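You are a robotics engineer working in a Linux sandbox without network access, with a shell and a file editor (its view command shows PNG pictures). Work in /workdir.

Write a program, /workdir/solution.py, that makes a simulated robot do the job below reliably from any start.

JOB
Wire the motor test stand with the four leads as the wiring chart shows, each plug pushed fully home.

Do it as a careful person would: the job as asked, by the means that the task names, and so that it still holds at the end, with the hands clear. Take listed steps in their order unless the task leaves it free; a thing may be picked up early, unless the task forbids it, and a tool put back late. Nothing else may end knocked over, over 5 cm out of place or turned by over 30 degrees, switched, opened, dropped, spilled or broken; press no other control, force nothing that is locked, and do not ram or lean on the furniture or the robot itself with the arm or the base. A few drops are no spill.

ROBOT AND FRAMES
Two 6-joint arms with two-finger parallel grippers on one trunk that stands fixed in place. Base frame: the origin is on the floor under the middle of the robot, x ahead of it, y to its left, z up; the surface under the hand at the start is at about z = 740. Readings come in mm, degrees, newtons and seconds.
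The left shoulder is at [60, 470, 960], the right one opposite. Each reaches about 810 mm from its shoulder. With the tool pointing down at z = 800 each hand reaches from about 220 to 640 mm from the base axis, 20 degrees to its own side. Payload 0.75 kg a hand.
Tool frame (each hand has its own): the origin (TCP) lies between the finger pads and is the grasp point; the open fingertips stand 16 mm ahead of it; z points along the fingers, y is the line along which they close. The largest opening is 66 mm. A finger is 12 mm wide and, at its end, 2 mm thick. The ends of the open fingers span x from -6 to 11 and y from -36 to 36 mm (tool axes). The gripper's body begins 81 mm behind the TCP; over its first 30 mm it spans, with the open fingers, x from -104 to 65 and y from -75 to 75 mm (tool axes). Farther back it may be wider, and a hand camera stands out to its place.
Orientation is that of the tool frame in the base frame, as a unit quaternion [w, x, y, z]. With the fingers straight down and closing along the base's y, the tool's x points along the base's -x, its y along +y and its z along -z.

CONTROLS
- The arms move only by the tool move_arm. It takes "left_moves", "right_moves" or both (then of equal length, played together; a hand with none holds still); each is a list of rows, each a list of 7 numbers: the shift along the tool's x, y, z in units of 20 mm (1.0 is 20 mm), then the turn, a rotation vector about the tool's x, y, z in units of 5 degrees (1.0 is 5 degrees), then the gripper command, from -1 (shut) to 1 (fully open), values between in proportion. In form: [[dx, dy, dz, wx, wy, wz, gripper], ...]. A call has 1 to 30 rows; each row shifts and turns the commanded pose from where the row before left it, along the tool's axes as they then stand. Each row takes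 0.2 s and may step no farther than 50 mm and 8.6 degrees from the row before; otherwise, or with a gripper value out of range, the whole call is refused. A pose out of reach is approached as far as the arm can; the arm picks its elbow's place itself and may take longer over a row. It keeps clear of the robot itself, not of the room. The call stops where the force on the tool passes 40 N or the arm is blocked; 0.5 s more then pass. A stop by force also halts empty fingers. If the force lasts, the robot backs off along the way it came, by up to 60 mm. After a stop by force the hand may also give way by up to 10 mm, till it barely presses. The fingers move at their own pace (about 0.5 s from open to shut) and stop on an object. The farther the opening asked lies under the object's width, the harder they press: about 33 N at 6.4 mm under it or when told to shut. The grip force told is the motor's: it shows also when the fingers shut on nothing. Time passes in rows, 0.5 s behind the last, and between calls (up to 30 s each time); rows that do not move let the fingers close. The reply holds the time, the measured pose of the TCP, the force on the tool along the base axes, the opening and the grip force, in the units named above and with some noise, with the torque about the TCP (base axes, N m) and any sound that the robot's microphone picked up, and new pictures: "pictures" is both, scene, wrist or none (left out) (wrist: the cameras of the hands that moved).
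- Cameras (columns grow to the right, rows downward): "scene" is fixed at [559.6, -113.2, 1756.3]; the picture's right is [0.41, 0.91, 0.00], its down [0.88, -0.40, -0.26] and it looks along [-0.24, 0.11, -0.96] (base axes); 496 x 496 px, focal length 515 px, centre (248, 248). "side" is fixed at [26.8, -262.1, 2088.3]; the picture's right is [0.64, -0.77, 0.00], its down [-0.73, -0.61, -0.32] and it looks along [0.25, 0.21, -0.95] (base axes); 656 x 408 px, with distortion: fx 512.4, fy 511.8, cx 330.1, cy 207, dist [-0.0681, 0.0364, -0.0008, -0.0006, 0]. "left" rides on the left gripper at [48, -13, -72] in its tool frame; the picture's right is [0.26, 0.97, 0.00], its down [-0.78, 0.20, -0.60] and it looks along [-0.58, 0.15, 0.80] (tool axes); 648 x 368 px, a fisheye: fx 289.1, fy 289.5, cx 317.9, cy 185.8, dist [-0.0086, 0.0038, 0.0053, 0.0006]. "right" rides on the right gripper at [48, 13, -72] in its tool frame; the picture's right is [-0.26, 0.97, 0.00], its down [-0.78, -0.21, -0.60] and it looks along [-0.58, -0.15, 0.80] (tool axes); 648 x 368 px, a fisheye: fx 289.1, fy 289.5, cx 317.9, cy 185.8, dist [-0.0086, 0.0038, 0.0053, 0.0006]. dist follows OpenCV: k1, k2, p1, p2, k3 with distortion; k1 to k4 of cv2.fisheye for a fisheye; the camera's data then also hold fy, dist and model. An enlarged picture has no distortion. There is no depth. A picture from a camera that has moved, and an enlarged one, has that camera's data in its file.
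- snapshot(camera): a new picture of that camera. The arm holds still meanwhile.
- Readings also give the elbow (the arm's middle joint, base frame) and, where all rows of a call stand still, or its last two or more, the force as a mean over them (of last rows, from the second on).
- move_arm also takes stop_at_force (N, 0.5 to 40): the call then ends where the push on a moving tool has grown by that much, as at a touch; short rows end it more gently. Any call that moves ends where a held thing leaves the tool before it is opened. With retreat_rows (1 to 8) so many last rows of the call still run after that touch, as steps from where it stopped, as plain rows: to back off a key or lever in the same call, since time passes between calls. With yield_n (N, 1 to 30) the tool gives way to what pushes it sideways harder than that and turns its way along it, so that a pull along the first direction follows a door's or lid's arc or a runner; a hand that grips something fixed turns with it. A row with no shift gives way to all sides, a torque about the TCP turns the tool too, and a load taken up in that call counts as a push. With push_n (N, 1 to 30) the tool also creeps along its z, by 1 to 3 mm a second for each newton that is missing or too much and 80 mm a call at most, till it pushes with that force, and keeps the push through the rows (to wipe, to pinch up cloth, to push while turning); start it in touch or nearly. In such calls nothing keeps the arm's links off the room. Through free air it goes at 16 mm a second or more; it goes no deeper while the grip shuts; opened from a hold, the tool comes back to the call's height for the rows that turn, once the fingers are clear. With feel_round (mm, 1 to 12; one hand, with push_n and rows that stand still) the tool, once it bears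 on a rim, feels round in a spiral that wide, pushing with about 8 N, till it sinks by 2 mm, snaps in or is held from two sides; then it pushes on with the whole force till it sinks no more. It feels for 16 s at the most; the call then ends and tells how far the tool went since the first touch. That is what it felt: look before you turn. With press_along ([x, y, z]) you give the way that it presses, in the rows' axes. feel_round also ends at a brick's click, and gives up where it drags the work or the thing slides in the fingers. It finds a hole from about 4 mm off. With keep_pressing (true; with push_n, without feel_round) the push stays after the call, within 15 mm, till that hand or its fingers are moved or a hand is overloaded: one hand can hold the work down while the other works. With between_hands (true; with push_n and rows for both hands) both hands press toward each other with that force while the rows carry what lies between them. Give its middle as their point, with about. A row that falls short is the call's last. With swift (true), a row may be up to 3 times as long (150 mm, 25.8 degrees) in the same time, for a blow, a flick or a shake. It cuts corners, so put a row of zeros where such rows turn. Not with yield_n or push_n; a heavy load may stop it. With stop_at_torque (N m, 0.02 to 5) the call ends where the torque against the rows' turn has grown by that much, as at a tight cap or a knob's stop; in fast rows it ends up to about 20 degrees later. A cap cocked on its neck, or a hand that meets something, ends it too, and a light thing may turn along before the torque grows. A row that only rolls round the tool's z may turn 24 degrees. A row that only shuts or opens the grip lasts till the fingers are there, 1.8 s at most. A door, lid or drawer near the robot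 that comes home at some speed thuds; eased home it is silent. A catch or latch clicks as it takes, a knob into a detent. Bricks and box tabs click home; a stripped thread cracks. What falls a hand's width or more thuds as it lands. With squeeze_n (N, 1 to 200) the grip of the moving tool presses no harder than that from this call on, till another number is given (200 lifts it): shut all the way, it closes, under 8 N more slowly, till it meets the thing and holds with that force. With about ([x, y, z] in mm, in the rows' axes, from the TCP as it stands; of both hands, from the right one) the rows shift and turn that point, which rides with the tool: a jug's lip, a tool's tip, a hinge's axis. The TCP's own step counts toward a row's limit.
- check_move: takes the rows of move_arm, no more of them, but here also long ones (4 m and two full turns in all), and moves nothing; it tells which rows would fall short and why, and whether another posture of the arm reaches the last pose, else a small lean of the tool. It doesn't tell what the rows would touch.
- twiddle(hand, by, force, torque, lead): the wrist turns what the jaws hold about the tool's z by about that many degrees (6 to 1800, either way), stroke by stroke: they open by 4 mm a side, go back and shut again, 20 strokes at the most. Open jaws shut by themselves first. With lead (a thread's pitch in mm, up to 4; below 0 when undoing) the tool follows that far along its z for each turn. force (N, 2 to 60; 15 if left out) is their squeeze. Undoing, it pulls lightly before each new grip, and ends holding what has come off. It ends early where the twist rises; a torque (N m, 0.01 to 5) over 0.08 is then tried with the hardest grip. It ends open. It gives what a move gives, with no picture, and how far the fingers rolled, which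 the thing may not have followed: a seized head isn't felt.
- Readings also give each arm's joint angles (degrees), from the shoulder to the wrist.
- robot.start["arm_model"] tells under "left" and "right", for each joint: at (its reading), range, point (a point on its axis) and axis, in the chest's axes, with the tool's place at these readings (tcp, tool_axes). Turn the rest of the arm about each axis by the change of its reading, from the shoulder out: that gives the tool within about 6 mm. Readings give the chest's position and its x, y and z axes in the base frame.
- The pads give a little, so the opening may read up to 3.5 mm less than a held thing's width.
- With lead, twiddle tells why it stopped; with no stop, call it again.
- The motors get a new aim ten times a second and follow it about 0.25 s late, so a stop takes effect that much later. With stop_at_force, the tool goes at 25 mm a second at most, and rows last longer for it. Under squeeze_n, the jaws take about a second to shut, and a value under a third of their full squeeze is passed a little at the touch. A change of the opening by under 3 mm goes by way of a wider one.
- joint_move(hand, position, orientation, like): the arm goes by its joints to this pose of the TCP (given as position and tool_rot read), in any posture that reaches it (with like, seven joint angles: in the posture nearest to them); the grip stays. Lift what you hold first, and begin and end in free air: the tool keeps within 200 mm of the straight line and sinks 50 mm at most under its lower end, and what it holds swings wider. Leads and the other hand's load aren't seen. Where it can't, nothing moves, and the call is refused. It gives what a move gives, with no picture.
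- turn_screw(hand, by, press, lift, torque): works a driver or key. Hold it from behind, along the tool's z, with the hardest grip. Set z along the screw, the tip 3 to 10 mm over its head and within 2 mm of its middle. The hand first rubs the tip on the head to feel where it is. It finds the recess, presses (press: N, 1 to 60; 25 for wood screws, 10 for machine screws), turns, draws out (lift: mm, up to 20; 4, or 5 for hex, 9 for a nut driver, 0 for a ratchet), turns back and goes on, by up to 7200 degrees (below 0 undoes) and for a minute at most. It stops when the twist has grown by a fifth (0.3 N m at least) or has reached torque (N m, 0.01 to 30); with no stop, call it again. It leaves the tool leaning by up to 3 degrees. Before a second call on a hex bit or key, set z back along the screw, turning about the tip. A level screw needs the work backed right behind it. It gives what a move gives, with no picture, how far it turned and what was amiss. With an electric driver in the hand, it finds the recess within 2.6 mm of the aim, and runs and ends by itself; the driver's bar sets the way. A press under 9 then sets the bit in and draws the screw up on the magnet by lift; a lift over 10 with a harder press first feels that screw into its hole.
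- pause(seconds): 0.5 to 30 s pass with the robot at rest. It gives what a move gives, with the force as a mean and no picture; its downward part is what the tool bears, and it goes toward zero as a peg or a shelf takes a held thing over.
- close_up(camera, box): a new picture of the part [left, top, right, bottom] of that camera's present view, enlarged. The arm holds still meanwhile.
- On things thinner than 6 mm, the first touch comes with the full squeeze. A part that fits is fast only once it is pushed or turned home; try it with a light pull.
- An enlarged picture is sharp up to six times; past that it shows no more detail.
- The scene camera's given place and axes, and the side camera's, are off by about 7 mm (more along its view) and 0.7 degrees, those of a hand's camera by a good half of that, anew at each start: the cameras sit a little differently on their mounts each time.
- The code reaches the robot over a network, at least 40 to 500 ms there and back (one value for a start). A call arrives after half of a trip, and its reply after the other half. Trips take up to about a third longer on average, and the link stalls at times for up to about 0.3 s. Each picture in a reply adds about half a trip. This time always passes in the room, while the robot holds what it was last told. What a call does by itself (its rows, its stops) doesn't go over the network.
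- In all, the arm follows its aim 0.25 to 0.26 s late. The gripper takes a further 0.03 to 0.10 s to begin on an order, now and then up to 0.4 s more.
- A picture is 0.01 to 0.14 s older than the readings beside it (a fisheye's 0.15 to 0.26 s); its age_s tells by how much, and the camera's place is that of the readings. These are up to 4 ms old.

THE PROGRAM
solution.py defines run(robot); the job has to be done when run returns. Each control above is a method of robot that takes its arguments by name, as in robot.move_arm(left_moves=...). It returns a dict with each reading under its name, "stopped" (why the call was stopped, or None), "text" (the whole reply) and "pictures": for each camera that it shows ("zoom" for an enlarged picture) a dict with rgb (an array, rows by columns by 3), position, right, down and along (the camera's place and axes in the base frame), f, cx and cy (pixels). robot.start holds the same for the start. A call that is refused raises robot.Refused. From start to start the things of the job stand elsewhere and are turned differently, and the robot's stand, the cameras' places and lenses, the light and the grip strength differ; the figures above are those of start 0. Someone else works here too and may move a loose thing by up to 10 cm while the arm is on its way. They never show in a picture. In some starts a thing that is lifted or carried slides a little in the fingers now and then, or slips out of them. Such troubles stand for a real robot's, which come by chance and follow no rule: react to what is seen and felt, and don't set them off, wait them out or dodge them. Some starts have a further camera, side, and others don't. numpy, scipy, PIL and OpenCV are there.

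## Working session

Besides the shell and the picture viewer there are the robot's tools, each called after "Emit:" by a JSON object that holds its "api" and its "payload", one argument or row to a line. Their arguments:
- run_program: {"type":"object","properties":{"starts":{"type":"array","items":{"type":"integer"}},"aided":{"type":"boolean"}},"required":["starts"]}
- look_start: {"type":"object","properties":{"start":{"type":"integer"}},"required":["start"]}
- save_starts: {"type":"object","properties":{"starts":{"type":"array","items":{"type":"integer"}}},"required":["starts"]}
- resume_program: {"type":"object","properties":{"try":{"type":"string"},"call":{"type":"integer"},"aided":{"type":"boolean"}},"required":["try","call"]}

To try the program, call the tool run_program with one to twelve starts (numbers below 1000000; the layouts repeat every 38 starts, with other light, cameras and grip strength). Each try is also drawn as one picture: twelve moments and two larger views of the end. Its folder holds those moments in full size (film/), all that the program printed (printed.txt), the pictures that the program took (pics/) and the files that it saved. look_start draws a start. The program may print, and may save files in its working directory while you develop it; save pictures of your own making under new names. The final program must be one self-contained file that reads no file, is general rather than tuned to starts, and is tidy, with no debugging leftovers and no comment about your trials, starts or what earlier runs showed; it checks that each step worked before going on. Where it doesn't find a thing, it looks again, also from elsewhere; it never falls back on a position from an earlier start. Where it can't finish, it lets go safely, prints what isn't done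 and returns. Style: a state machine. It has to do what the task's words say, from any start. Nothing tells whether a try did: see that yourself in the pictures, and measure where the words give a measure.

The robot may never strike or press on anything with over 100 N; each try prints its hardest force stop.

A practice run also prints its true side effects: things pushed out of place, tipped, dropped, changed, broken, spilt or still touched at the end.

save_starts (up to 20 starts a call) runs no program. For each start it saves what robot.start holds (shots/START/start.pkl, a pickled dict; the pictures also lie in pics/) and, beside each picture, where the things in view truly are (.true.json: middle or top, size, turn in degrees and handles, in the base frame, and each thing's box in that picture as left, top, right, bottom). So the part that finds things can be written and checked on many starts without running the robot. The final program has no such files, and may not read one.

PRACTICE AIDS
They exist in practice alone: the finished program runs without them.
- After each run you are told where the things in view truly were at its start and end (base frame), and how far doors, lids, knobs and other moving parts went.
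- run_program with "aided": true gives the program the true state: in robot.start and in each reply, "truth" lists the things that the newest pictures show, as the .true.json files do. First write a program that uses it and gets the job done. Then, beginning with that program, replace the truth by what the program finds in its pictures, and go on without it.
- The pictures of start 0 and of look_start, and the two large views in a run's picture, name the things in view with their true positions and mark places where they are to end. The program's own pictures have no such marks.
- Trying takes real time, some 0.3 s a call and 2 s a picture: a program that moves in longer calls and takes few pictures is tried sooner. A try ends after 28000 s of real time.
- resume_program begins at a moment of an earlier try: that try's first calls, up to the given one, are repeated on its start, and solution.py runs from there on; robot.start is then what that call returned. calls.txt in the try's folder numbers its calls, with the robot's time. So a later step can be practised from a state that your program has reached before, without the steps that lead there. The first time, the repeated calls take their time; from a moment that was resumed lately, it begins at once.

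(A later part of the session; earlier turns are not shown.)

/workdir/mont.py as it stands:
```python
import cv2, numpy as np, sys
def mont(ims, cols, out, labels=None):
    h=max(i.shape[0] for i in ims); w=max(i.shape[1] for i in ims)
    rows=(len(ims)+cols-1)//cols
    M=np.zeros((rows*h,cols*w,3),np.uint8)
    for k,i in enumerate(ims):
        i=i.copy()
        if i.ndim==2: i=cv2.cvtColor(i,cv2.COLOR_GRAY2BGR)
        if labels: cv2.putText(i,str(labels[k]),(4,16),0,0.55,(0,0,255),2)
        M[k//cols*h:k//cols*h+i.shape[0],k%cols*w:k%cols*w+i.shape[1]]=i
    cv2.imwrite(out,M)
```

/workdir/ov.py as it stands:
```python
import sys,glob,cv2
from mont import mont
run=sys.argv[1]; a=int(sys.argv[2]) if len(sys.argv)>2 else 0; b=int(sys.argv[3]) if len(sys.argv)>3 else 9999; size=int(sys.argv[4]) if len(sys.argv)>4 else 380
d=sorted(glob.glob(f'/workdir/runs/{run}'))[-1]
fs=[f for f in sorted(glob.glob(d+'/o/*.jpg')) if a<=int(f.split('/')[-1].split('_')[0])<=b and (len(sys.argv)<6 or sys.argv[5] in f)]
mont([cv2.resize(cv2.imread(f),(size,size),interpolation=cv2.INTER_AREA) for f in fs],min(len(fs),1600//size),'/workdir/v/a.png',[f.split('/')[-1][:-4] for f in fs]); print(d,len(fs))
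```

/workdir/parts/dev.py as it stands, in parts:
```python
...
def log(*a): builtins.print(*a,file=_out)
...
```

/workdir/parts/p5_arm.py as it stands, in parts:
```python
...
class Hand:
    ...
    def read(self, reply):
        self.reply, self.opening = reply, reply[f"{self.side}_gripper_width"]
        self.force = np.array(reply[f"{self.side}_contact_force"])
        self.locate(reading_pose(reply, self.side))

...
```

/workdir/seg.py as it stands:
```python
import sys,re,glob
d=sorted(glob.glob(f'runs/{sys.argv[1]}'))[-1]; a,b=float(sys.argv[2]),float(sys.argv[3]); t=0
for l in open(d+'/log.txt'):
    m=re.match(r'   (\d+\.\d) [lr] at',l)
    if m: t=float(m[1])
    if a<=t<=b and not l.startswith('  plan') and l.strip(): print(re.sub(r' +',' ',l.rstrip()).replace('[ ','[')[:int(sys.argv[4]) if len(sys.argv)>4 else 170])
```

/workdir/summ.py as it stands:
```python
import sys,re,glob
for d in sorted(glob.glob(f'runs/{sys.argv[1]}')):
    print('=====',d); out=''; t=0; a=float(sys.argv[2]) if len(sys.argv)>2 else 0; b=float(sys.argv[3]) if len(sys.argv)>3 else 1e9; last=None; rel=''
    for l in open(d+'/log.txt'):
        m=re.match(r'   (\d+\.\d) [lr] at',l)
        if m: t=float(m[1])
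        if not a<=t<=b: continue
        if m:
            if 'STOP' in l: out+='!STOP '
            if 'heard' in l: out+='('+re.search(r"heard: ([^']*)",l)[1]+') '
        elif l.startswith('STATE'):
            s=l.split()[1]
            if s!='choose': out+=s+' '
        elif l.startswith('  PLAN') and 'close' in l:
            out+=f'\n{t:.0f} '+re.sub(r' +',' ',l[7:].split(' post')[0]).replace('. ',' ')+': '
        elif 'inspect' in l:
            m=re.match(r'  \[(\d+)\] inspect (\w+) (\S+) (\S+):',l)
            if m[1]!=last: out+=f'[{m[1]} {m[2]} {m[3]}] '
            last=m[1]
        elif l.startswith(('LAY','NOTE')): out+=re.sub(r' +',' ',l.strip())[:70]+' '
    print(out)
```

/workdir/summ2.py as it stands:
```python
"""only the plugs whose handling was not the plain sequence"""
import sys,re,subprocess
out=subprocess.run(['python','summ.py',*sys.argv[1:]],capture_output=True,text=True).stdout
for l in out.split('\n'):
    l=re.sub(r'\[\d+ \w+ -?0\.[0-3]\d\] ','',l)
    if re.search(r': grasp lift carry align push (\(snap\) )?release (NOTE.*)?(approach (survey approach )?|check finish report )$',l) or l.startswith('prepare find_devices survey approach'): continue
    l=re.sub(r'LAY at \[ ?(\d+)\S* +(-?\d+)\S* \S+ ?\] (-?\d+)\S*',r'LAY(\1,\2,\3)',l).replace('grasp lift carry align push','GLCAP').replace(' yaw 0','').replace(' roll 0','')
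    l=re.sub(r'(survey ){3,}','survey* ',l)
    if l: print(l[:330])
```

Emit:
{"api": "run_program", "payload": {
  "starts": [75,110,112,113,117,123,128,131]
}}

```text
start 75: the program ran to its end; ended at 653 s after 569 calls; force stops 0; side effects: none; picture: runs/041_start75/film.png
truly, at the start (base frame, mm): orange lead middle [456.0, -39.0, 745.0]; orange plug middle [493.0, 161.0, 750.0], turned -13.0 degrees; orange plug middle [428.0, -240.0, 750.0], turned 174.0 degrees; grey lead middle [432.0, 61.0, 744.0]; grey plug middle [465.0, 240.0, 748.0], turned -11.0 degrees; grey plug middle [384.0, -115.0, 748.0], turned 160.0 degrees; yellow lead middle [402.0, -167.0, 743.0]; yellow plug middle [415.0, 85.0, 748.0], turned -4.0 degrees; yellow plug middle [382.0, -419.0, 748.0], turned 176.0 degrees; green lead middle [243.0, -21.0, 743.0]; green plug middle [245.0, 292.0, 747.0], turned -1.0 degrees; green plug middle [237.0, -333.0, 747.0], turned 179.0 degrees
truly, at the end (base frame, mm): orange lead middle [412.0, -75.0, 762.0]; orange plug middle [519.0, 5.0, 776.0], turned -90.0 degrees; orange plug middle [519.0, -155.0, 776.0], turned -90.0 degrees; grey lead middle [420.0, 254.0, 763.0]; grey plug middle [518.0, 320.0, 776.0], turned -90.0 degrees; grey plug middle [518.0, 185.0, 776.0], turned -90.0 degrees; yellow lead middle [401.0, -74.0, 756.0]; yellow plug middle [519.0, 65.0, 776.0], turned -90.0 degrees; yellow plug middle [519.0, -215.0, 776.0], turned -90.0 degrees; green lead middle [387.0, -77.0, 754.0]; green plug middle [519.0, 125.0, 776.0], turned -90.0 degrees; green plug middle [518.0, -275.0, 776.0], turned -90.0 degrees
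All eight plugs are home.

start 110: the program ran to its end; ended at 816 s after 708 calls; force stops 0; side effects: none; picture: runs/041_start110/film.png
truly, at the start (base frame, mm): orange lead middle [433.0, -236.0, 745.0]; orange plug middle [429.0, -33.0, 750.0], turned 1.0 degrees; orange plug middle [433.0, -439.0, 750.0], turned -179.0 degrees; grey lead middle [313.0, 84.0, 744.0]; grey plug middle [318.0, 266.0, 748.0], turned 5.0 degrees; grey plug middle [286.0, -96.0, 748.0], turned 171.0 degrees; yellow lead middle [312.0, -133.0, 744.0]; yellow plug middle [269.0, 116.0, 748.0], turned 10.0 degrees; yellow plug middle [361.0, -381.0, 748.0], turned -163.0 degrees; green lead middle [352.0, -149.0, 743.0]; green plug middle [365.0, 163.0, 747.0], turned -3.0 degrees; green plug middle [337.0, -461.0, 747.0], turned 180.0 degrees
truly, at the end (base frame, mm): orange lead middle [362.0, -125.0, 763.0]; orange plug middle [469.0, -45.0, 776.0], turned -90.0 degrees; orange plug middle [469.0, -205.0, 776.0], turned -90.0 degrees; grey lead middle [410.0, 162.0, 759.0]; grey plug middle [468.0, 270.0, 776.0], turned -89.0 degrees; grey plug middle [468.0, 134.0, 776.0], turned -88.0 degrees; yellow lead middle [416.0, -67.0, 767.0]; yellow plug middle [469.0, 16.0, 776.0], turned -92.0 degrees; yellow plug middle [469.0, -264.0, 776.0], turned -93.0 degrees; green lead middle [337.0, -124.0, 754.0]; green plug middle [468.0, 75.0, 776.0], turned -90.0 degrees; green plug middle [468.0, -325.0, 776.0], turned -90.0 degrees
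All eight plugs are home.

start 112: the program ran to its end; ended at 890 s after 709 calls; force stops 0; side effects: none; picture: runs/041_start112/film.png
truly, at the start (base frame, mm): orange lead middle [454.0, -190.0, 745.0]; orange plug middle [461.0, 10.0, 750.0], turned 7.0 degrees; orange plug middle [390.0, -380.0, 750.0], turned 155.0 degrees; grey lead middle [427.0, 120.0, 744.0]; grey plug middle [419.0, 301.0, 748.0], turned -4.0 degrees; grey plug middle [455.0, -60.0, 748.0], turned -170.0 degrees; yellow lead middle [406.0, -182.0, 743.0]; yellow plug middle [370.0, 68.0, 748.0], turned 8.0 degrees; yellow plug middle [440.0, -433.0, 748.0], turned -172.0 degrees; green lead middle [317.0, 10.0, 743.0]; green plug middle [267.0, 319.0, 747.0], turned 9.0 degrees; green plug middle [363.0, -299.0, 747.0], turned -171.0 degrees
truly, at the end (base frame, mm): orange lead middle [362.0, -76.0, 767.0]; orange plug middle [469.0, 5.0, 776.0], turned -136.0 degrees; orange plug middle [469.0, -155.0, 776.0], turned -163.0 degrees; grey lead middle [370.0, 253.0, 762.0]; grey plug middle [468.0, 320.0, 776.0], turned -90.0 degrees; grey plug middle [468.0, 185.0, 776.0], turned -90.0 degrees; yellow lead middle [352.0, -77.0, 756.0]; yellow plug middle [469.0, 65.0, 776.0], turned -90.0 degrees; yellow plug middle [469.0, -215.0, 776.0], turned -90.0 degrees; green lead middle [337.0, -77.0, 754.0]; green plug middle [468.0, 125.0, 776.0], turned -90.0 degrees; green plug middle [469.0, -275.0, 776.0], turned -90.0 degrees
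All eight plugs are home.

start 113: the program ran to its end; ended at 1142 s after 791 calls; force stops 0; side effects: none; picture: runs/041_start113/film.png
truly, at the start (base frame, mm): orange lead middle [456.0, -39.0, 745.0]; orange plug middle [493.0, 161.0, 750.0], turned -13.0 degrees; orange plug middle [428.0, -240.0, 750.0], turned 174.0 degrees; grey lead middle [432.0, 61.0, 744.0]; grey plug middle [465.0, 240.0, 748.0], turned -11.0 degrees; grey plug middle [384.0, -115.0, 748.0], turned 160.0 degrees; yellow lead middle [402.0, -167.0, 743.0]; yellow plug middle [415.0, 85.0, 748.0], turned -4.0 degrees; yellow plug middle [382.0, -419.0, 748.0], turned 176.0 degrees; green lead middle [243.0, -21.0, 743.0]; green plug middle [245.0, 292.0, 747.0], turned -1.0 degrees; green plug middle [237.0, -333.0, 747.0], turned 179.0 degrees
truly, at the end (base frame, mm): orange lead middle [412.0, -76.0, 762.0]; orange plug middle [519.0, 5.0, 776.0], turned -90.0 degrees; orange plug middle [519.0, -155.0, 776.0], turned -90.0 degrees; grey lead middle [420.0, 254.0, 763.0]; grey plug middle [518.0, 320.0, 776.0], turned -90.0 degrees; grey plug middle [518.0, 185.0, 776.0], turned -90.0 degrees; yellow lead middle [401.0, -74.0, 756.0]; yellow plug middle [519.0, 65.0, 776.0], turned -90.0 degrees; yellow plug middle [519.0, -215.0, 776.0], turned -89.0 degrees; green lead middle [387.0, -77.0, 755.0]; green plug middle [519.0, 125.0, 776.0], turned -90.0 degrees; green plug middle [518.0, -275.0, 776.0], turned -90.0 degrees
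All eight plugs are home.

start 117: the program ran to its end; ended at 751 s after 617 calls; force stops 0; side effects: none; picture: runs/041_start117/film.png
truly, at the start (base frame, mm): orange lead middle [362.0, -109.0, 747.0]; orange plug middle [342.0, 94.0, 751.0], turned 6.0 degrees; orange plug middle [369.0, -311.0, 750.0], turned 179.0 degrees; grey lead middle [370.0, 58.0, 744.0]; grey plug middle [401.0, 238.0, 748.0], turned -10.0 degrees; grey plug middle [336.0, -122.0, 748.0], turned 170.0 degrees; yellow lead middle [309.0, -95.0, 748.0]; yellow plug middle [269.0, 154.0, 748.0], turned 6.0 degrees; yellow plug middle [365.0, -340.0, 770.0], turned -167.0 degrees; green lead middle [349.0, -151.0, 743.0]; green plug middle [403.0, 157.0, 747.0], turned -10.0 degrees; green plug middle [291.0, -458.0, 747.0], turned 172.0 degrees
truly, at the end (base frame, mm): orange lead middle [362.0, -73.0, 765.0]; orange plug middle [469.0, 5.0, 776.0], turned 55.0 degrees; orange plug middle [469.0, -155.0, 776.0], turned 123.0 degrees; grey lead middle [371.0, 250.0, 759.0]; grey plug middle [468.0, 320.0, 776.0], turned -90.0 degrees; grey plug middle [468.0, 185.0, 776.0], turned -90.0 degrees; yellow lead middle [351.0, -74.0, 757.0]; yellow plug middle [469.0, 65.0, 776.0], turned -90.0 degrees; yellow plug middle [469.0, -215.0, 776.0], turned -90.0 degrees; green lead middle [346.0, -80.0, 753.0]; green plug middle [468.0, 125.0, 776.0], turned -90.0 degrees; green plug middle [469.0, -275.0, 776.0], turned -90.0 degrees
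All eight plugs are home.

start 123: the program ran to its end; ended at 698 s after 597 calls; force stops 0; side effects: none; picture: runs/041_start123/film.png
truly, at the start (base frame, mm): orange lead middle [433.0, -62.0, 745.0]; orange plug middle [455.0, 139.0, 750.0], turned -8.0 degrees; orange plug middle [428.0, -265.0, 750.0], turned -177.0 degrees; grey lead middle [362.0, 140.0, 744.0]; grey plug middle [340.0, 321.0, 748.0], turned 10.0 degrees; grey plug middle [368.0, -43.0, 748.0], turned -179.0 degrees; yellow lead middle [330.0, -38.0, 743.0]; yellow plug middle [310.0, 213.0, 748.0], turned 11.0 degrees; yellow plug middle [316.0, -290.0, 748.0], turned 176.0 degrees; green lead middle [398.0, -81.0, 743.0]; green plug middle [410.0, 231.0, 747.0], turned -2.0 degrees; green plug middle [383.0, -393.0, 747.0], turned 177.0 degrees
truly, at the end (base frame, mm): orange lead middle [412.0, -26.0, 762.0]; orange plug middle [519.0, 55.0, 776.0], turned -90.0 degrees; orange plug middle [519.0, -105.0, 776.0], turned -89.0 degrees; grey lead middle [420.0, 304.0, 764.0]; grey plug middle [518.0, 370.0, 776.0], turned -90.0 degrees; grey plug middle [518.0, 235.0, 776.0], turned -90.0 degrees; yellow lead middle [401.0, -24.0, 756.0]; yellow plug middle [519.0, 115.0, 776.0], turned -90.0 degrees; yellow plug middle [519.0, -165.0, 776.0], turned -89.0 degrees; green lead middle [398.0, -30.0, 753.0]; green plug middle [518.0, 175.0, 776.0], turned -90.0 degrees; green plug middle [519.0, -225.0, 776.0], turned -90.0 degrees
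All eight plugs are home.

start 128: the program ran to its end; ended at 944 s after 809 calls; force stops 1, the hardest at 40 N; side effects: none; picture: runs/041_start128/film.png
truly, at the start (base frame, mm): orange lead middle [472.0, -152.0, 747.0]; orange plug middle [488.0, 50.0, 750.0], turned 0.0 degrees; orange plug middle [435.0, -351.0, 751.0], turned 169.0 degrees; grey lead middle [405.0, 51.0, 745.0]; grey plug middle [444.0, 229.0, 748.0], turned -13.0 degrees; grey plug middle [361.0, -126.0, 749.0], turned 166.0 degrees; yellow lead middle [461.0, -185.0, 743.0]; yellow plug middle [426.0, 65.0, 748.0], turned 6.0 degrees; yellow plug middle [494.0, -436.0, 748.0], turned -173.0 degrees; green lead middle [375.0, 11.0, 743.0]; green plug middle [359.0, 323.0, 747.0], turned 3.0 degrees; green plug middle [388.0, -301.0, 747.0], turned -177.0 degrees; wiring chart middle [767.0, 92.0, 873.0], turned -88.0 degrees
truly, at the end (base frame, mm): orange lead middle [412.0, -75.0, 765.0]; orange plug middle [519.0, 5.0, 777.0], turned -90.0 degrees; orange plug middle [519.0, -155.0, 776.0], turned -90.0 degrees; grey lead middle [456.0, 207.0, 778.0]; grey plug middle [518.0, 320.0, 776.0], turned -90.0 degrees; grey plug middle [518.0, 185.0, 776.0], turned -90.0 degrees; yellow lead middle [402.0, -78.0, 756.0]; yellow plug middle [519.0, 65.0, 776.0], turned -90.0 degrees; yellow plug middle [519.0, -215.0, 776.0], turned -90.0 degrees; green lead middle [397.0, -61.0, 754.0]; green plug middle [519.0, 125.0, 776.0], turned -90.0 degrees; green plug middle [518.0, -275.0, 776.0], turned -90.0 degrees
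All eight plugs are home.

start 131: the program ran to its end; ended at 707 s after 680 calls; force stops 0; side effects: none; picture: runs/041_start131/film.png
truly, at the start (base frame, mm): orange lead middle [475.0, -70.0, 745.0]; orange plug middle [478.0, 133.0, 750.0], turned -1.0 degrees; orange plug middle [469.0, -273.0, 750.0], turned 179.0 degrees; grey lead middle [431.0, 235.0, 748.0]; grey plug middle [401.0, 415.0, 748.0], turned 5.0 degrees; grey plug middle [463.0, 56.0, 753.0], turned -169.0 degrees; yellow lead middle [394.0, 17.0, 743.0]; yellow plug middle [459.0, 261.0, 748.0], turned -15.0 degrees; yellow plug middle [324.0, -226.0, 748.0], turned 165.0 degrees; green lead middle [369.0, 130.0, 744.0]; green plug middle [338.0, 441.0, 747.0], turned 5.0 degrees; green plug middle [392.0, -182.0, 747.0], turned -179.0 degrees; wiring chart middle [776.0, 67.0, 873.0], turned -91.0 degrees
truly, at the end (base frame, mm): orange lead middle [412.0, -25.0, 763.0]; orange plug middle [519.0, 55.0, 776.0], turned -90.0 degrees; orange plug middle [519.0, -105.0, 776.0], turned -90.0 degrees; grey lead middle [422.0, 299.0, 757.0]; grey plug middle [518.0, 370.0, 776.0], turned -90.0 degrees; grey plug middle [518.0, 235.0, 776.0], turned -90.0 degrees; yellow lead middle [404.0, -27.0, 757.0]; yellow plug middle [519.0, 115.0, 776.0], turned -90.0 degrees; yellow plug middle [519.0, -165.0, 776.0], turned -90.0 degrees; green lead middle [394.0, -18.0, 754.0]; green plug middle [518.0, 175.0, 776.0], turned -90.0 degrees; green plug middle [519.0, -225.0, 776.0], turned -90.0 degrees
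All eight plugs are home.
```

```bash
cd /workdir; python summ2.py '041*' | cut -c1-330
```

```text
===== runs/041_start110
451 grey [316 -24 732.] -> servo t0f0 left direct st -13 op 29 dep 4.8 tilt 20 hind 4.0 cost 4.9: grasp let_go approach 
594 green [ 334 -458 745.] -> motor t0f0 right direct st -17 op 37 dep 3.3 tilt 20 hind 0.0 cost 0.0: GLCAP withdraw align lay_down LAY(315,-279,-0) approach 
651 green [ 299 -282 745.] -> motor t1f1 right direct st -17 op 37 dep 3.3 tilt 20 hind 0.0 cost 1.6: GLCAP (snap) release check [175 yellow 0.53] [176 yellow 0.57] [177 yellow 0.40] approach 
744 yellow [ 461 -264 773.] -> motor t1f0 right direct st -17.0 op 30 dep 4.0.0 tilt 27.0 hind 0.0 cost 1.5: grasp push release check finish report 
===== runs/041_start112
217 grey [400 48 745.] -> servo t0f0 left direct st -13 op 29 dep 0.3 tilt 20 hind 3.6 cost 5.1: GLCAP (snap) release survey approach 
313 orange [466 3 748.] -> servo t0f0 right SHIFT st -17 op 29 dep 1.2 roll -34 tilt 0 hind 0.0 cost 16.8: grasp lift lay_down LAY(290,6,66) approach 
===== runs/041_start113
400 orange [475 140 749.] -> servo t0f0 left direct st -17 op 35 dep 5.7 tilt 34 hind 0.0 cost 0.8: GLCAP withdraw align push withdraw align push withdraw lay_down LAY(390,-21,-2) approach survey approach 
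562 orange [251 88 751.] -> servo t1f1 right direct st -26 op 35 dep 1.2 tilt 34 hind 0.7 cost 4.3: grasp lift carry align lay_down LAY(390,2,0) approach survey approach 
970 green [244 218 745.] -> servo t0f0 left direct st -17 op 37 dep 0.9 roll 7 tilt 20 hind 0.0 cost 3.8: GLCAP withdraw align push withdraw align push release check finish report 
===== runs/041_start117
===== runs/041_start123
===== runs/041_start128
268 orange [493 50 749.] -> servo t0f0 right direct st -26 op 29 dep -2.7 roll -14 tilt 34 hind 0.0 cost 6.6: grasp lift lay_down LAY(340,8,28) approach 
656 green [363 268 744.] -> servo t0f0 left direct st -22 op 37 dep -1.2 tilt 20 hind 5.3 cost 7.5: grasp !STOP lift carry align push withdraw (pop) align push (snap) release [177 green 0.63] [178 green 0.61] [179 green 0.72] approach 
750 green [516 127 774.] -> servo t1f0 left direct st -17.0 op 37 dep 4.0.0 tilt 20.0 hind 0.0 cost 0.8: grasp push release check [191 grey 1.13] [192 grey 5.65] [193 grey 2.11] survey approach 
===== runs/041_start131
441 green [ 388 -172 744.] -> motor t0f0 right direct st -17 op 37 dep 3.3 tilt 20 hind 0.0 cost 0.0: GLCAP withdraw align push (snap) release approach survey approach 
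548 green [341 310 745.] -> servo t0f0 left direct st -17 op 37 dep 3.3 tilt 20 hind 0.0 cost 0.0: GLCAP (snap) release check [168 grey 0.52] [169 grey 0.50] [170 grey 0.58] approach 
643 grey [508 238 774.] -> servo t1f0 left direct st -17.0 op 35 dep 4.0.0 tilt 20.0 hind 0.0 cost 0.0: grasp push release check finish report 
===== runs/041_start75
```

View /workdir/runs/041_start110/film.png

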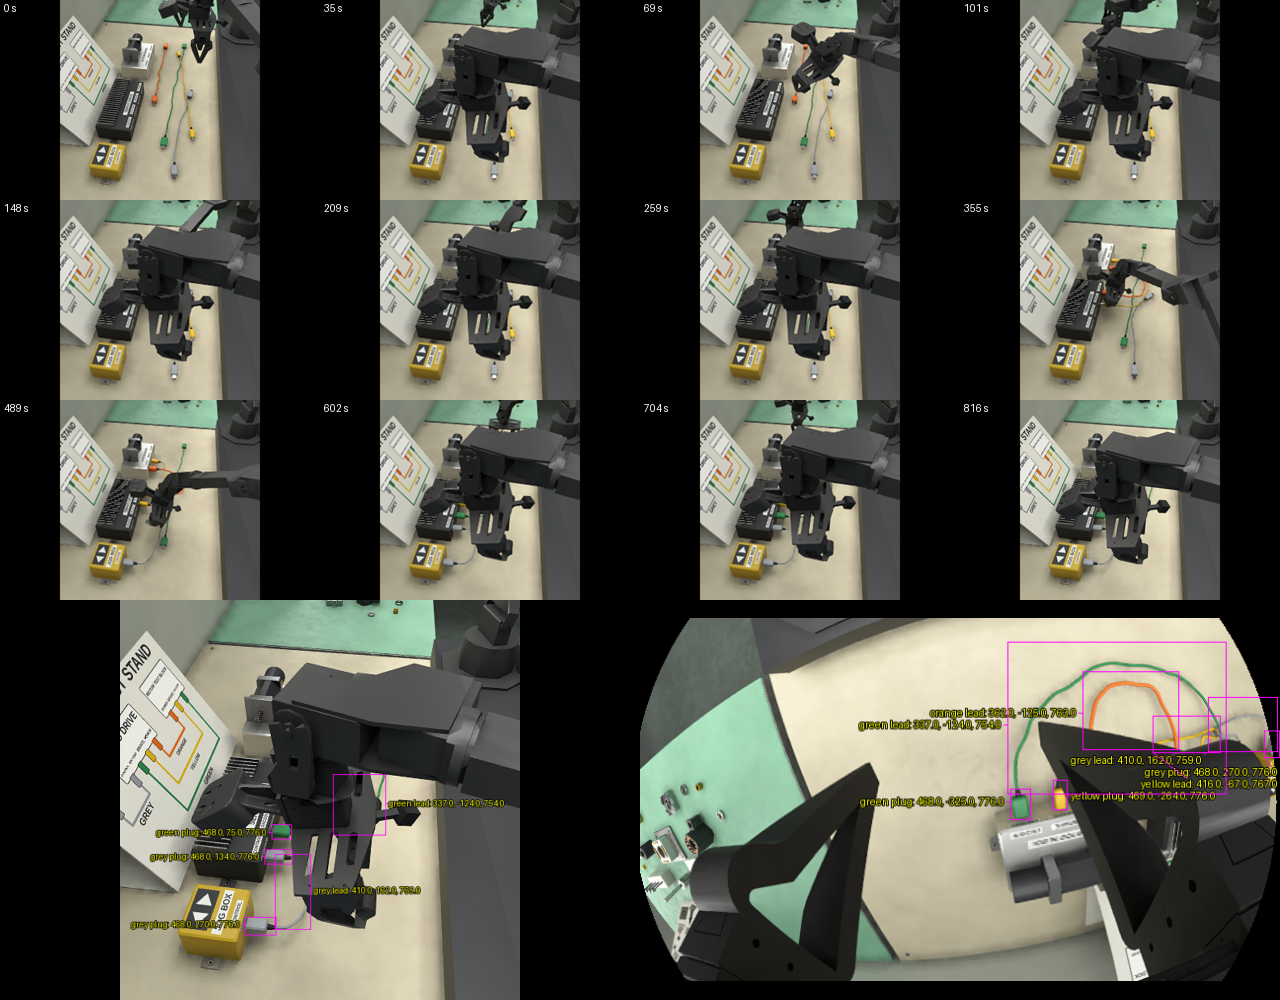

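```bash
cd /workdir && python seg.py 041_start113 405 470 140 | grep -v "both: share" | head -90
```

```text
 405.9 l at [471.1 128. 881.5] 15 err [1.7 -4.6 0.1] F [-1.7 3.5 0.6] w 51.9 g 0.0
 407.6 l at [470. 134.2 802.1] 4 err [0.6 1.6 0.7] F [0.7 -1.4 3.2] w 51.9 g 0.0
 [80] orange 0.99: share 0.85 n 319 cost 0.1 [482.5 155.5 750.4] hd 54.5 [-0.2 1.3]
 410.8 l at [469.3 136.3 798.2] 1 err [-0.1 3.7 -3.2] F [-2. 1.6 1.2] w 35.1 g 0.0
 412.1 l at [468.7 132.7 775.2] 2 err [1.3 -1.7 2.8] F [-8.8 11.7 4. ] w 35.1 g 0.0
 414.2 l at [467.7 133.8 758.8] 6 err [0.3 -0.6 0.4] F [2. -2.7 3.2] w 35.1 g 0.0
 [81] orange 0.91: share 0.81 n 309 cost 0.0 [482.6 155.6 750.4] hd 54.6 [-0.2 1.3]
GRASP error [-0.41 -0.39 0.17]
 417.9 l at [466.2 133.9 756.8] 1 err [-1.2 -0.5 -1.6] F [3. -5. 1.6] w 19.8 g 32.8
STATE lift
 419.6 l at [461.1 125.7 818.1] 4 err [0.6 -0. -0.7] F [0.9 -0.6 -5.9] w 19.8 g 32.9
 [82] held: share 0.80 n 271 cost 0.0 [476.9 147. 812.5] hd 54.3 [-0.5 1.5]
HELD [-0.22 1.58 0.09] [0.81 0.04 1.12]
STATE carry
 424.5 l at [453.4 8.9 815.7] 10 err [1.4 2.2 0.1] F [-8.1 12.5 1.6] w 19.8 g 32.7
STATE align
REL [-41.01 0.7 34.51] [1.11 0.78 2.38] held [-18.49 0.14 20.18] [-0.34 1.57 0.4 ]
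 428.0 l at [470.5 10.2 781.9] 2 err [-0.4 2.1 1.1] F [-4.9 8. 4.6] w 19.8 g 32.5
 429.1 l at [483.2 9.8 779.7] 1 err [-1.7 2.1 -1.3] F [-9.5 12.8 2.8] w 19.8 g 33.0
REL [-9.24 2.02 -2.37] [-0.46 -0.55 -0.53] held [-18.65 0.17 20.31] [-0.03 1.46 0.37]
 432.9 l at [488.8 6.3 780.8] 4 err [-1.5 -0.5 -1.4] F [-9.9 14.6 2.6] w 19.8 g 33.3
STATE push
REL [-3.8 -1.21 -1.31] [-0.02 0.03 0.12] held [-18.64 0.16 20.29] [-0.04 1.45 0.34]
PRESS 0
 436.7 l at [491.2 6.6 781.9] 4 err [1.2 -0.8 -0.3] F [-9.2 14.8 3.7] w 19.8 g 33.1
REL [-1.22 -1.31 -0.23] [-0.05 0.01 0.93] held [-18.6 0.13 20.25] [-0.16 1.47 0.3 ]
PRESS 0
 440.4 l at [492.7 5.3 782.1] 4 err [0.1 -3.1 0.1] F [-7.6 8.7 3. ] w 19.8 g 33.1
REL [-0.1 -3.04 -0.07] [-0.09 0.01 -0.07] held [-18.59 0.12 20.24] [-0.21 1.48 0.28]
PRESS 3
 444.2 l at [492.8 5.2 781.5] 4 err [-1.1 -3.1 -0.5] F [-16. 16.6 3.9] w 19.8 g 32.5
REL [-0.14 -3.24 -0.67] [-0.09 0.29 -1.07] held [-18.6 0.12 20.24] [-0.18 1.46 0.28]
PRESS 6
 447.9 l at [492.9 4.9 781.3] 4 err [-1. -2.5 -0.6] F [-16.4 14.3 2.9] w 19.8 g 32.3
REL [0.04 -3.07 -0.68] [0.38 0.08 -1.07] held [-18.61 0.11 20.25] [-0.17 1.45 0.25]
PRESS 0
 451.7 l at [492.6 4.1 781.3] 4 err [-0.5 -2.9 -0.6] F [-2.4 1.3 2.2] w 19.8 g 32.5
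STATE withdraw
 453.0 l at [462.4 4.5 782. ] 2 err [-0.6 -0.1 0.7] F [8.8 -15.5 -6.4] w 19.8 g 33.2
STATE align
REL [-30.11 -3.24 0.22] [0.3 -0.19 -0.03] held [-18.67 0.16 20.32] [-0.1 1.41 0.26]
 456.4 l at [472.3 11.2 783. ] 1 err [3.4 3.3 1.1] F [-7.8 13. 3.2] w 19.8 g 33.0
 457.5 l at [480.1 5.7 781.3] 1 err [-2.7 -1.8 -0.6] F [-9.3 14.2 3.6] w 19.8 g 33.0
REL [-12.33 -2.1 -0.73] [-0.21 -0.05 -1.01] held [-18.64 0.12 20.31] [-0.12 1.42 0.21]
 461.3 l at [489.8 6.3 782.2] 4 err [-0.3 -0.4 0.1] F [-10.5 15. 2.5] w 19.8 g 33.2
STATE push
REL [-2.82 -1.45 -0.27] [0.17 0.24 0.87] held [-18.61 0.11 20.26] [-0.15 1.44 0.21]
PRESS 0
 465.0 l at [492.3 6.9 778.9] 4 err [1.3 -1.1 -3.2] F [5.5 -8.5 -1.4] w 19.8 g 33.1
REL [-0.84 -0.73 -3.28] [0.02 -0.15 -1.06] held [-18.61 0.11 20.27] [-0.18 1.44 0.18]
PRESS 0
 468.8 l at [492.5 7.7 779.7] 4 err [-1.1 0.7 -2.3] F [-12.3 16.1 2.7] w 19.8 g 32.9
REL [-0.61 0.34 -2.38] [0.36 0.12 -0.11] held [-18.63 0.11 20.28] [-0.14 1.42 0.18]
PRESS 3
```

```bash
cd /workdir && python seg.py 041_start113 980 1075 140 | grep -v "both: share" | head -90;  python seg.py 041_start110 605 650 140 | grep -v "both: share" | head -50
```

```text
 982.7 l at [252.5 214.4 803.1] 1 err [0.7 1.1 -0.2] F [2.4 -2.5 1.9] w 36.9 g 0.0
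 984.0 l at [246.9 215.8 776.8] 2 err [1.9 -1.3 1.9] F [1.6 -0.8 3.5] w 36.9 g 0.1
 986.1 l at [242.5 217. 760.9] 6 err [-0.8 0.1 -0. ] F [1.7 -1.6 3. ] w 36.9 g 0.1
 [191] green 0.98: share 0.72 n 310 cost 0.0 [238.5 239. 746.9] hd 96.9 [0.1 0.3]
GRASP error [0.51 0.41 -0.37]
 989.6 l at [242.7 217.2 760.2] 1 err [-0.6 0.3 -0.7] F [1.7 -1.2 2. ] w 22.5 g 33.0
STATE lift
 991.3 l at [249.4 211.8 820.4] 4 err [-1.9 3.6 -1.4] F [-0.2 1.3 -5.1] w 22.5 g 32.5
 [192] held: share 0.76 n 267 cost 2.7 [245.8 233.4 807.1] hd 96.4 [0.7 0.3]
HELD [-6.53 0.37 -0.53] [-0.51 -0.32 0.45]
STATE carry
 997.6 l at [454.2 124.9 819.4] 17 err [-2.5 -0.6 -4.1] F [-8.9 8.6 2.2] w 22.5 g 33.0
STATE align
REL [-44.28 0.33 30.38] [0.43 0.34 1.27] held [-15.88 -0.07 20.4 ] [-6.13 0.36 0.08]
 1001.1 l at [472.6 125.1 788.2] 2 err [-2.1 0.4 -0.8] F [-9. 8.4 3.4] w 22.5 g 32.4
 1002.2 l at [488.8 125. 788.9] 1 err [0. 0.2 -0.1] F [-10.2 8.8 1.8] w 22.5 g 33.1
REL [-9.51 -0.61 0.29] [-0.02 -0.18 -0.48] held [-15.87 -0.14 20.42] [-6.06 0.4 -0.03]
 1006.0 l at [496.5 124.8 788.2] 4 err [0.4 -0.2 -0.5] F [-9.6 8.8 2.5] w 22.5 g 32.3
STATE push
REL [-1.92 -0.61 -0.68] [0.05 -0.02 -0.36] held [-15.88 -0.18 20.33] [-6.04 0.28 -0.08]
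PRESS 0
 1009.8 l at [497.3 125.1 788.2] 4 err [-0.6 -0.2 -0.6] F [-9.5 10.1 2.6] w 22.5 g 32.6
REL [-1.4 0.01 -0.31] [1.39 0.01 0.28] held [-15.87 -0.01 20.14] [-4.74 0.35 0.41]
PRESS 0
 1013.6 l at [499.2 123.9 787.2] 4 err [0.7 -1.6 -1.5] F [1. -2.8 0.7] w 22.5 g 33.1
REL [-0.21 -1.49 -1.4 ] [0.26 0.1 0.52] held [-15.81 -0.02 20.11] [-4.67 0.36 0.39]
PRESS 3
 1017.4 l at [499.4 124.1 787. ] 4 err [-0.6 -1.6 -1.5] F [-2.5 -3.4 3. ] w 22.5 g 33.3
REL [-0.02 -1.47 -1.47] [0.36 0.01 0.17] held [-15.86 -0.02 20.12] [-4.52 0.22 0.34]
PRESS 6
 1021.2 l at [499.5 124.7 786.8] 4 err [-0.8 -1.4 -1.3] F [-11.8 2.6 4.2] w 22.5 g 33.2
REL [0.33 -1.19 -1.23] [0.59 -0.13 -0.21] held [-15.84 -0.05 20.05] [-4.41 0.09 0.26]
PRESS 0
 1025.0 l at [499.4 124.6 786.8] 4 err [-0.4 -1.6 -1.4] F [-6.1 4.2 1.7] w 22.2 g 33.2
STATE withdraw
 1026.3 l at [471.6 123.4 787.2] 2 err [2. -1. 0.3] F [9.6 -9.9 -5.2] w 22.2 g 33.3
STATE align
REL [-27.97 -1.75 -0.63] [1.08 -1.17 -0.58] held [-16.11 -0.01 19.73] [-3.39 -1.21 0.13]
 1029.9 l at [475.7 128.9 787.3] 1 err [0.1 3.5 -1.1] F [-7.9 6.9 0.5] w 22.2 g 32.9
 1031.0 l at [489.5 125.5 791.3] 1 err [-0.1 -0.1 2.8] F [-9.7 8.8 2.3] w 22.2 g 32.5
REL [-9.4 -0.69 2.54] [-0.18 -0.14 -0.22] held [-16.1 -0.04 19.77] [-3.35 -1.15 0.09]
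 1034.8 l at [495.1 124.3 787.5] 4 err [-1.4 -1.5 -0.9] F [-10.8 8.4 2.1] w 22.2 g 32.5
STATE push
REL [-3.95 -1.94 -0.83] [-0.23 -0.26 -0.32] held [-16.1 -0.05 19.65] [-3.35 -1.28 0.07]
PRESS 0
 1038.5 l at [495.4 125.5 787.7] 4 err [-1.1 -0.3 -0.9] F [-7.9 6.9 0.4] w 22.2 g 33.5
REL [-3.82 -0.42 -0.9 ] [0.24 0.02 -0.09] held [-16.08 -0.06 19.6 ] [-3.42 -1.29 -0.02]
PRESS 0
 1042.3 l at [495.9 125.5 787.8] 4 err [-0.7 -0.3 -0.7] F [-2. 2. 1.8] w 22.2 g 32.7
REL [-3.51 -0.32 -1. ] [0.34 0.06 -0.05] held [-16.05 -0.04 19.63] [-3.31 -1.21 0.02]
PRESS 3
 1046.0 l at [499.3 129.2 788. ] 4 err [2.4 3.3 -0.4] F [-11.4 8.9 1.1] w 22.2 g 33.2
REL [-0.12 3.46 -0.54] [0.54 0.09 0.35] held [-16.04 -0.02 19.65] [-3.16 -1.13 0.05]
PRESS 6
 1049.8 l at [499.7 129.1 787.8] 4 err [-0.5 3. -1. ] F [-19.8 11.2 3.6] w 22.2 g 32.7
REL [0.1 2.79 -0.91] [0.82 0.17 0.41] held [-16.06 0. 19.69] [-3.02 -1.15 0.08]
PRESS 0
 1053.6 l at [500.3 126.5 788.1] 4 err [0.8 0.1 -0.5] F [-8.9 8.6 1.4] w 22.2 g 33.1
STATE withdraw
 1054.9 l at [468.4 123.2 788.4] 2 err [-1.1 -3. 0.2] F [10.7 -11.1 -4.9] w 22.2 g 32.8
STATE align
REL [-32.28 -1.34 -0.23] [0.61 -0.76 -0.14] held [-16.27 0.02 19.41] [-2.72 -2.45 0.03]
 1058.2 l at [479.2 127.9 789.3] 1 err [3.2 2.3 0.6] F [-8.1 9.8 2.6] w 22.2 g 33.0
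 1059.3 l at [490.5 127.2 789.6] 1 err [0.5 1.4 0.9] F [-9.9 9.2 1.9] w 22.2 g 32.8
REL [-8.97 0.9 0.6 ] [-0.38 0.03 0.15] held [-16.21 0.04 19.46] [-2.54 -2.23 0.09]
 1063.1 l at [494.7 126. 788.4] 4 err [-2.1 -0.2 -0.2] F [-9.3 8.6 2.9] w 21.9 g 32.6
STATE push
REL [-4.84 -0.47 -0.24] [0.17 -0.07 -0.55] held [-16.2 -0.01 19.34] [-2.68 -2.34 0.01]
PRESS 0
 1066.8 l at [495.2 125.8 788.5] 4 err [-0.7 -0.4 -0.1] F [-5.1 4.4 2.5] w 21.9 g 32.3
REL [-4.55 -0.46 -0.22] [0.14 -0.07 -0.42] held [-16.16 -0.03 19.27] [-2.66 -2.31 0. ]
PRESS 0
 1070.6 l at [495.3 126.2 788.3] 4 err [-0.9 0. -0.3] F [-9.5 9. 2.7] w 21.9 g 33.4
REL [-4.15 -0.3 -0.19] [0.33 -0.1 -0.31] held [-16.19 0. 19.31] [-2.52 -2.36 0.03]
PRESS 3
 1074.4 l at [499.4 128.7 789.6] 4 err [3. 2.5 1.2] F [-5.8 1.9 2.2] w 21.9 g 33.2
REL [-0.03 2.62 0.81] [0.32 -0.22 0.35] held [-16.16 0.04 19.37] [-2.33 -2.24 0.09]
PRESS 6
 606.4 r at [331.3 -452. 758.2] 6 err [0.9 2.4 -0.6] F [-3.1 -2.6 4.4] w 36.8 g 0.0
 [149] green 0.98: share 0.84 n 307 cost 41.5 [329.5 -477.2 746.9] hd -91.2 [-179.9 0. ]
 609.2 r at [327.7 -454.8 758.9] 3 err [-2.2 -0. 0.1] F [5.1 3.7 -6.6] w 36.8 g 0.1
GRASP error [0.06 -2.24 0.15]
 610.2 r at [327.9 -454.9 759.1] 1 err [-2.1 -0.1 0.4] F [3.9 2.2 0.1] w 22.0 g 33.2
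STATE lift
 611.7 r at [329.2 -448.7 818.4] 4 err [1.2 -3.8 -2.7] F [0.4 -0.7 -6.3] w 22.0 g 33.1
 [150] held: share 0.83 n 254 cost 0.1 [328.7 -471.2 806.8] hd -92.3 [0.9 0.2]
HELD [0.8 0.32 -0.78] [-0.14 -0.26 0.09]
STATE carry
 617.5 r at [397.4 -325. 823.2] 18 err [-4.7 1.5 1.7] F [-7.2 -1.3 1.7] w 21.7 g 33.0
STATE align
REL [-44.6 1.49 38.72] [-2.44 -24.73 1.28] held [-18.97 -0.19 19.65] [-2. -24.72 -0.3 ]
 621.0 r at [424.2 -325.7 798. ] 7 err [-0.2 0.9 0.3] F [-7.3 -1.1 2.5] w 21.7 g 33.0
 621.9 r at [437.6 -326.7 798. ] 1 err [-0.8 0.3 0.4] F [-7.9 -2.2 1.8] w 21.7 g 33.2
REL [-11.99 1.31 2.69] [0.2 -0.17 -0.27] held [-18.89 -0.22 19.6 ] [-2.07 -24.85 -0.38]
 624.7 r at [447.4 -328.2 794.8] 4 err [0.5 -0.3 -0.5] F [-7.9 -0.3 2.6] w 21.7 g 33.5
STATE push
REL [-2.7 -0.42 -0.36] [0.38 -0.24 -0.18] held [-18.91 -0.2 19.53] [-1.98 -25.04 -0.33]
PRESS 0
 627.6 r at [448.2 -329.4 794.8] 4 err [-0.3 -1.4 -0.6] F [-8.6 -3.4 2.1] w 21.7 g 33.1
REL [-1.87 -1.51 -0.8 ] [-0.18 0.2 -0.01] held [-18.89 -0.19 19.54] [-1.9 -24.95 -0.31]
PRESS 0
 630.5 r at [449.7 -328.9 794.2] 4 err [0.2 -1.2 -0.9] F [-8.9 -2. 1.2] w 21.7 g 33.6
REL [-0.36 -1.14 -1.16] [-0.25 0.13 -0.01] held [-18.9 -0.19 19.53] [-1.94 -25. -0.33]
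PRESS 3
 633.3 r at [451.1 -328.8 794.4] 4 err [0.2 -0.7 -0.7] F [-12.9 -2.1 2.4] w 21.7 g 32.9
REL [-6.48 0.13 6.61] [-0.48 1.88 -0.6 ] held [-18.83 -0.16 19. ] [-1.54 -26.38 -0.34]
PRESS 6
 636.2 r at [456. -328.1 791. ] 4 err [4. 1.1 4. ] F [-8.1 0.5 11.1] w 21.7 g 32.5
REL [-0.88 0.8 5.96] [0.14 -5.89 0.02] held [-18.86 -0.19 16.75] [-1.56 -31.81 -0.54]
PRESS 0
 639.1 r at [457.1 -328.2 789.8] 4 err [-1. 0.7 2.5] F [-15.1 -4.4 9.3] w 21.7 g 33.0
STATE withdraw
 640.1 r at [432.1 -329.7 783.8] 2 err [3.2 -1.6 -4.7] F [9.8 2.4 -4.9] w 21.7 g 32.8
STATE align
REL [-19.35 -1.79 -6.35] [-0.01 -7.88 0.71] held [-18.84 -0.25 14.52] [-1.96 -37.36 -0.83]
STATE lay_down
LAY at [315. -279.36 747. ] -0.14498094071282328
 644.7 r at [301.4 -282.2 782.2] 11 err [0. -2.3 2.8] F [1.2 0.7 3.9] w 21.7 g 32.9
 646.3 r at [300.9 -279.3 767.5] 5 err [-0.4 0.5 0. ] F [-5.2 -2.9 4.1] w 21.7 g 33.0
 647.3 r at [300.7 -278. 767. ] 1 err [-0.6 1.8 -0.5] F [-5.8 -2.8 2.7] w 36.8 g 0.0
 649.2 r at [304.8 -279.2 888.2] 6 err [-0.5 0.1 -1.8] F [-0.1 0.4 -6.5] w 36.8 g 0.1
STATE approach
```

```bash
cd /workdir && cat > t17.py <<'E'
import glob,re,sys,numpy as np
rows=[]
for f in sorted(sum((glob.glob(f'runs/{g}/log.txt') for g in sys.argv[1:]),[])):
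    t=open(f).read()
    for m in re.finditer(r'STATE push\n(.*?)STATE (\w+)',t,re.S):
        rel=[np.array(x.split(),float) for x in re.findall(r'REL \[([^\]]*)\]',m[1])]
        pr=[int(float(x)) for x in re.findall(r'PRESS (\S+)',m[1])]
        if not rel or rel[0][0]>0.5: continue
        k=next((i for i,p in enumerate(pr) if p>0),None)
        if k is None or k+1>=len(rel): continue
        rows.append((f[5:18],m[2]=='release',rel[0],rel[k],rel[k+1],k))
print(len(rows),sum(not r[1] for r in rows))
for r in rows:
    if not r[1]: print(r[0],*[np.round(x,1) for x in r[2:5]],r[5])
d=np.array([(r[3][0],np.hypot(*r[3][1:]),r[1]) for r in rows])
for lo,hi in((-9,-3),(-3,-2),(-2,-1),(-1,-.4),(-.4,.3),(.3,20)):
    s=(d[:,0]>=lo)&(d[:,0]<hi); print('depth',lo,hi,s.sum(),int((1-d[s,2]).sum()))
for lo,hi in((0,.5),(.5,1),(1,1.5),(1.5,2),(2,9)):
    s=(d[:,1]>=lo)&(d[:,1]<hi); print('lat',lo,hi,s.sum(),int((1-d[s,2]).sum()))
E
python t17.py '031*' '036*' '041*'
```

```text
207 14
031_start28/l [-4.3  1.6 -0.4] [-3.9 -0.4 -3. ] [-1.2 -1.6 -3. ] 2
031_start28/l [-2.8  0.9  0.2] [-1.1  2.7 -1. ] [-1.   2.5 -1.1] 2
031_start31/l [-4.9  0.6 -1. ] [-2.3  0.3 -0.6] [-1.  -2.3 -1. ] 2
031_start32/l [-2.6 -2.6  0.1] [-2.6  0.6 -0.9] [-0.6  2.5 -0.8] 2
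036_start74/l [-2.3  0.5 -0.1] [-1.  -1.   0.1] [ 0.7 -1.7  0.6] 2
036_start99/l [-4.   2.9 -0.8] [-2.9  2.1 -0.5] [-0.4  2.1  0.5] 2
041_start110/ [-2.7 -0.4 -0.4] [-0.4 -1.1 -1.2] [-6.5  0.1  6.6] 2
041_start113/ [-3.8 -1.2 -1.3] [-0.1 -3.  -0.1] [-0.1 -3.2 -0.7] 2
041_start113/ [-2.8 -1.4 -0.3] [-0.6  0.3 -2.4] [-0.5 -0.4 -2.4] 2
041_start113/ [-1.9  0.9 -0.6] [-0.5 -1.9  0.6] [ 0.3 -2.9 -0. ] 2
041_start113/ [-1.9 -0.6 -0.7] [-0.2 -1.5 -1.4] [-0.  -1.5 -1.5] 2
041_start113/ [-4.  -1.9 -0.8] [-3.5 -0.3 -1. ] [-0.1  3.5 -0.5] 2
041_start128/ [-4.4 -2.3 -0.1] [-3.3 -3.   0. ] [-0.4 -2.3  1. ] 2
041_start131/ [-3.2  1.1 -0.5] [-2.1 -1.3 -0.9] [-0.4 -2.9 -0.5] 2
depth -9 -3 6 3
depth -3 -2 30 4
depth -2 -1 58 1
depth -1 -0.4 49 3
depth -0.4 0.3 35 3
depth 0.3 20 29 0
lat 0 0.5 59 0
lat 0.5 1 81 1
lat 1 1.5 46 3
lat 1.5 2 11 2
lat 2 9 10 8
```

```bash
cd /workdir && python seg.py 041_start110 622 642 140 | grep "both: share"; python ov.py 041_start110 153 158 500
```

```text
 [153] both: share 0.86 n 255 cost 0.0 [464.5 -328.3 773.8] hd -1.1 [-0. -0.]
 [153] both: share 0.85 n 180 cost 0.0 [478.2 -268.1 773.7] hd -0.9 [-0.4 0.2]
 [154] both: share 0.86 n 255 cost 0.0 [465.5 -329. 773.2] hd -0.8 [-0.4 0.4]
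 [154] both: share 0.87 n 182 cost 0.0 [478.2 -267.7 773.7] hd -0.8 [-0.2 0.2]
 [155] both: share 0.87 n 255 cost 0.0 [466.9 -329. 772.8] hd -0.8 [-0.5 0.4]
 [155] both: share 0.86 n 178 cost 0.0 [478.1 -268. 773.7] hd -0.8 [-0.2 0.2]
 [156] both: share 0.84 n 257 cost 0.0 [468.2 -328.5 773.8] hd -0.8 [-0.2 -1. ]
 [156] both: share 0.65 n 178 cost 0.9 [485.2 -268.8 768. ] hd -0.2 [0.3 -2.8]
 [157] both: share 0.74 n 254 cost 0.1 [473.9 -327.8 772.7] hd -0.4 [0.2 -8.5]
 [157] both: share 0.79 n 167 cost 0.0 [485.3 -268.6 768.4] hd -0.4 [0.1 -2.6]
 [158] both: share 0.91 n 191 cost 0.2 [448.1 -329.4 766.2] hd -0.1 [-0.5 -7.7]
 [158] both: share 0.97 n 197 cost 0.7 [478.3 -267.9 773.3] hd -0.9 [-0.5 0.2]
/workdir/runs/041_start110 6
```

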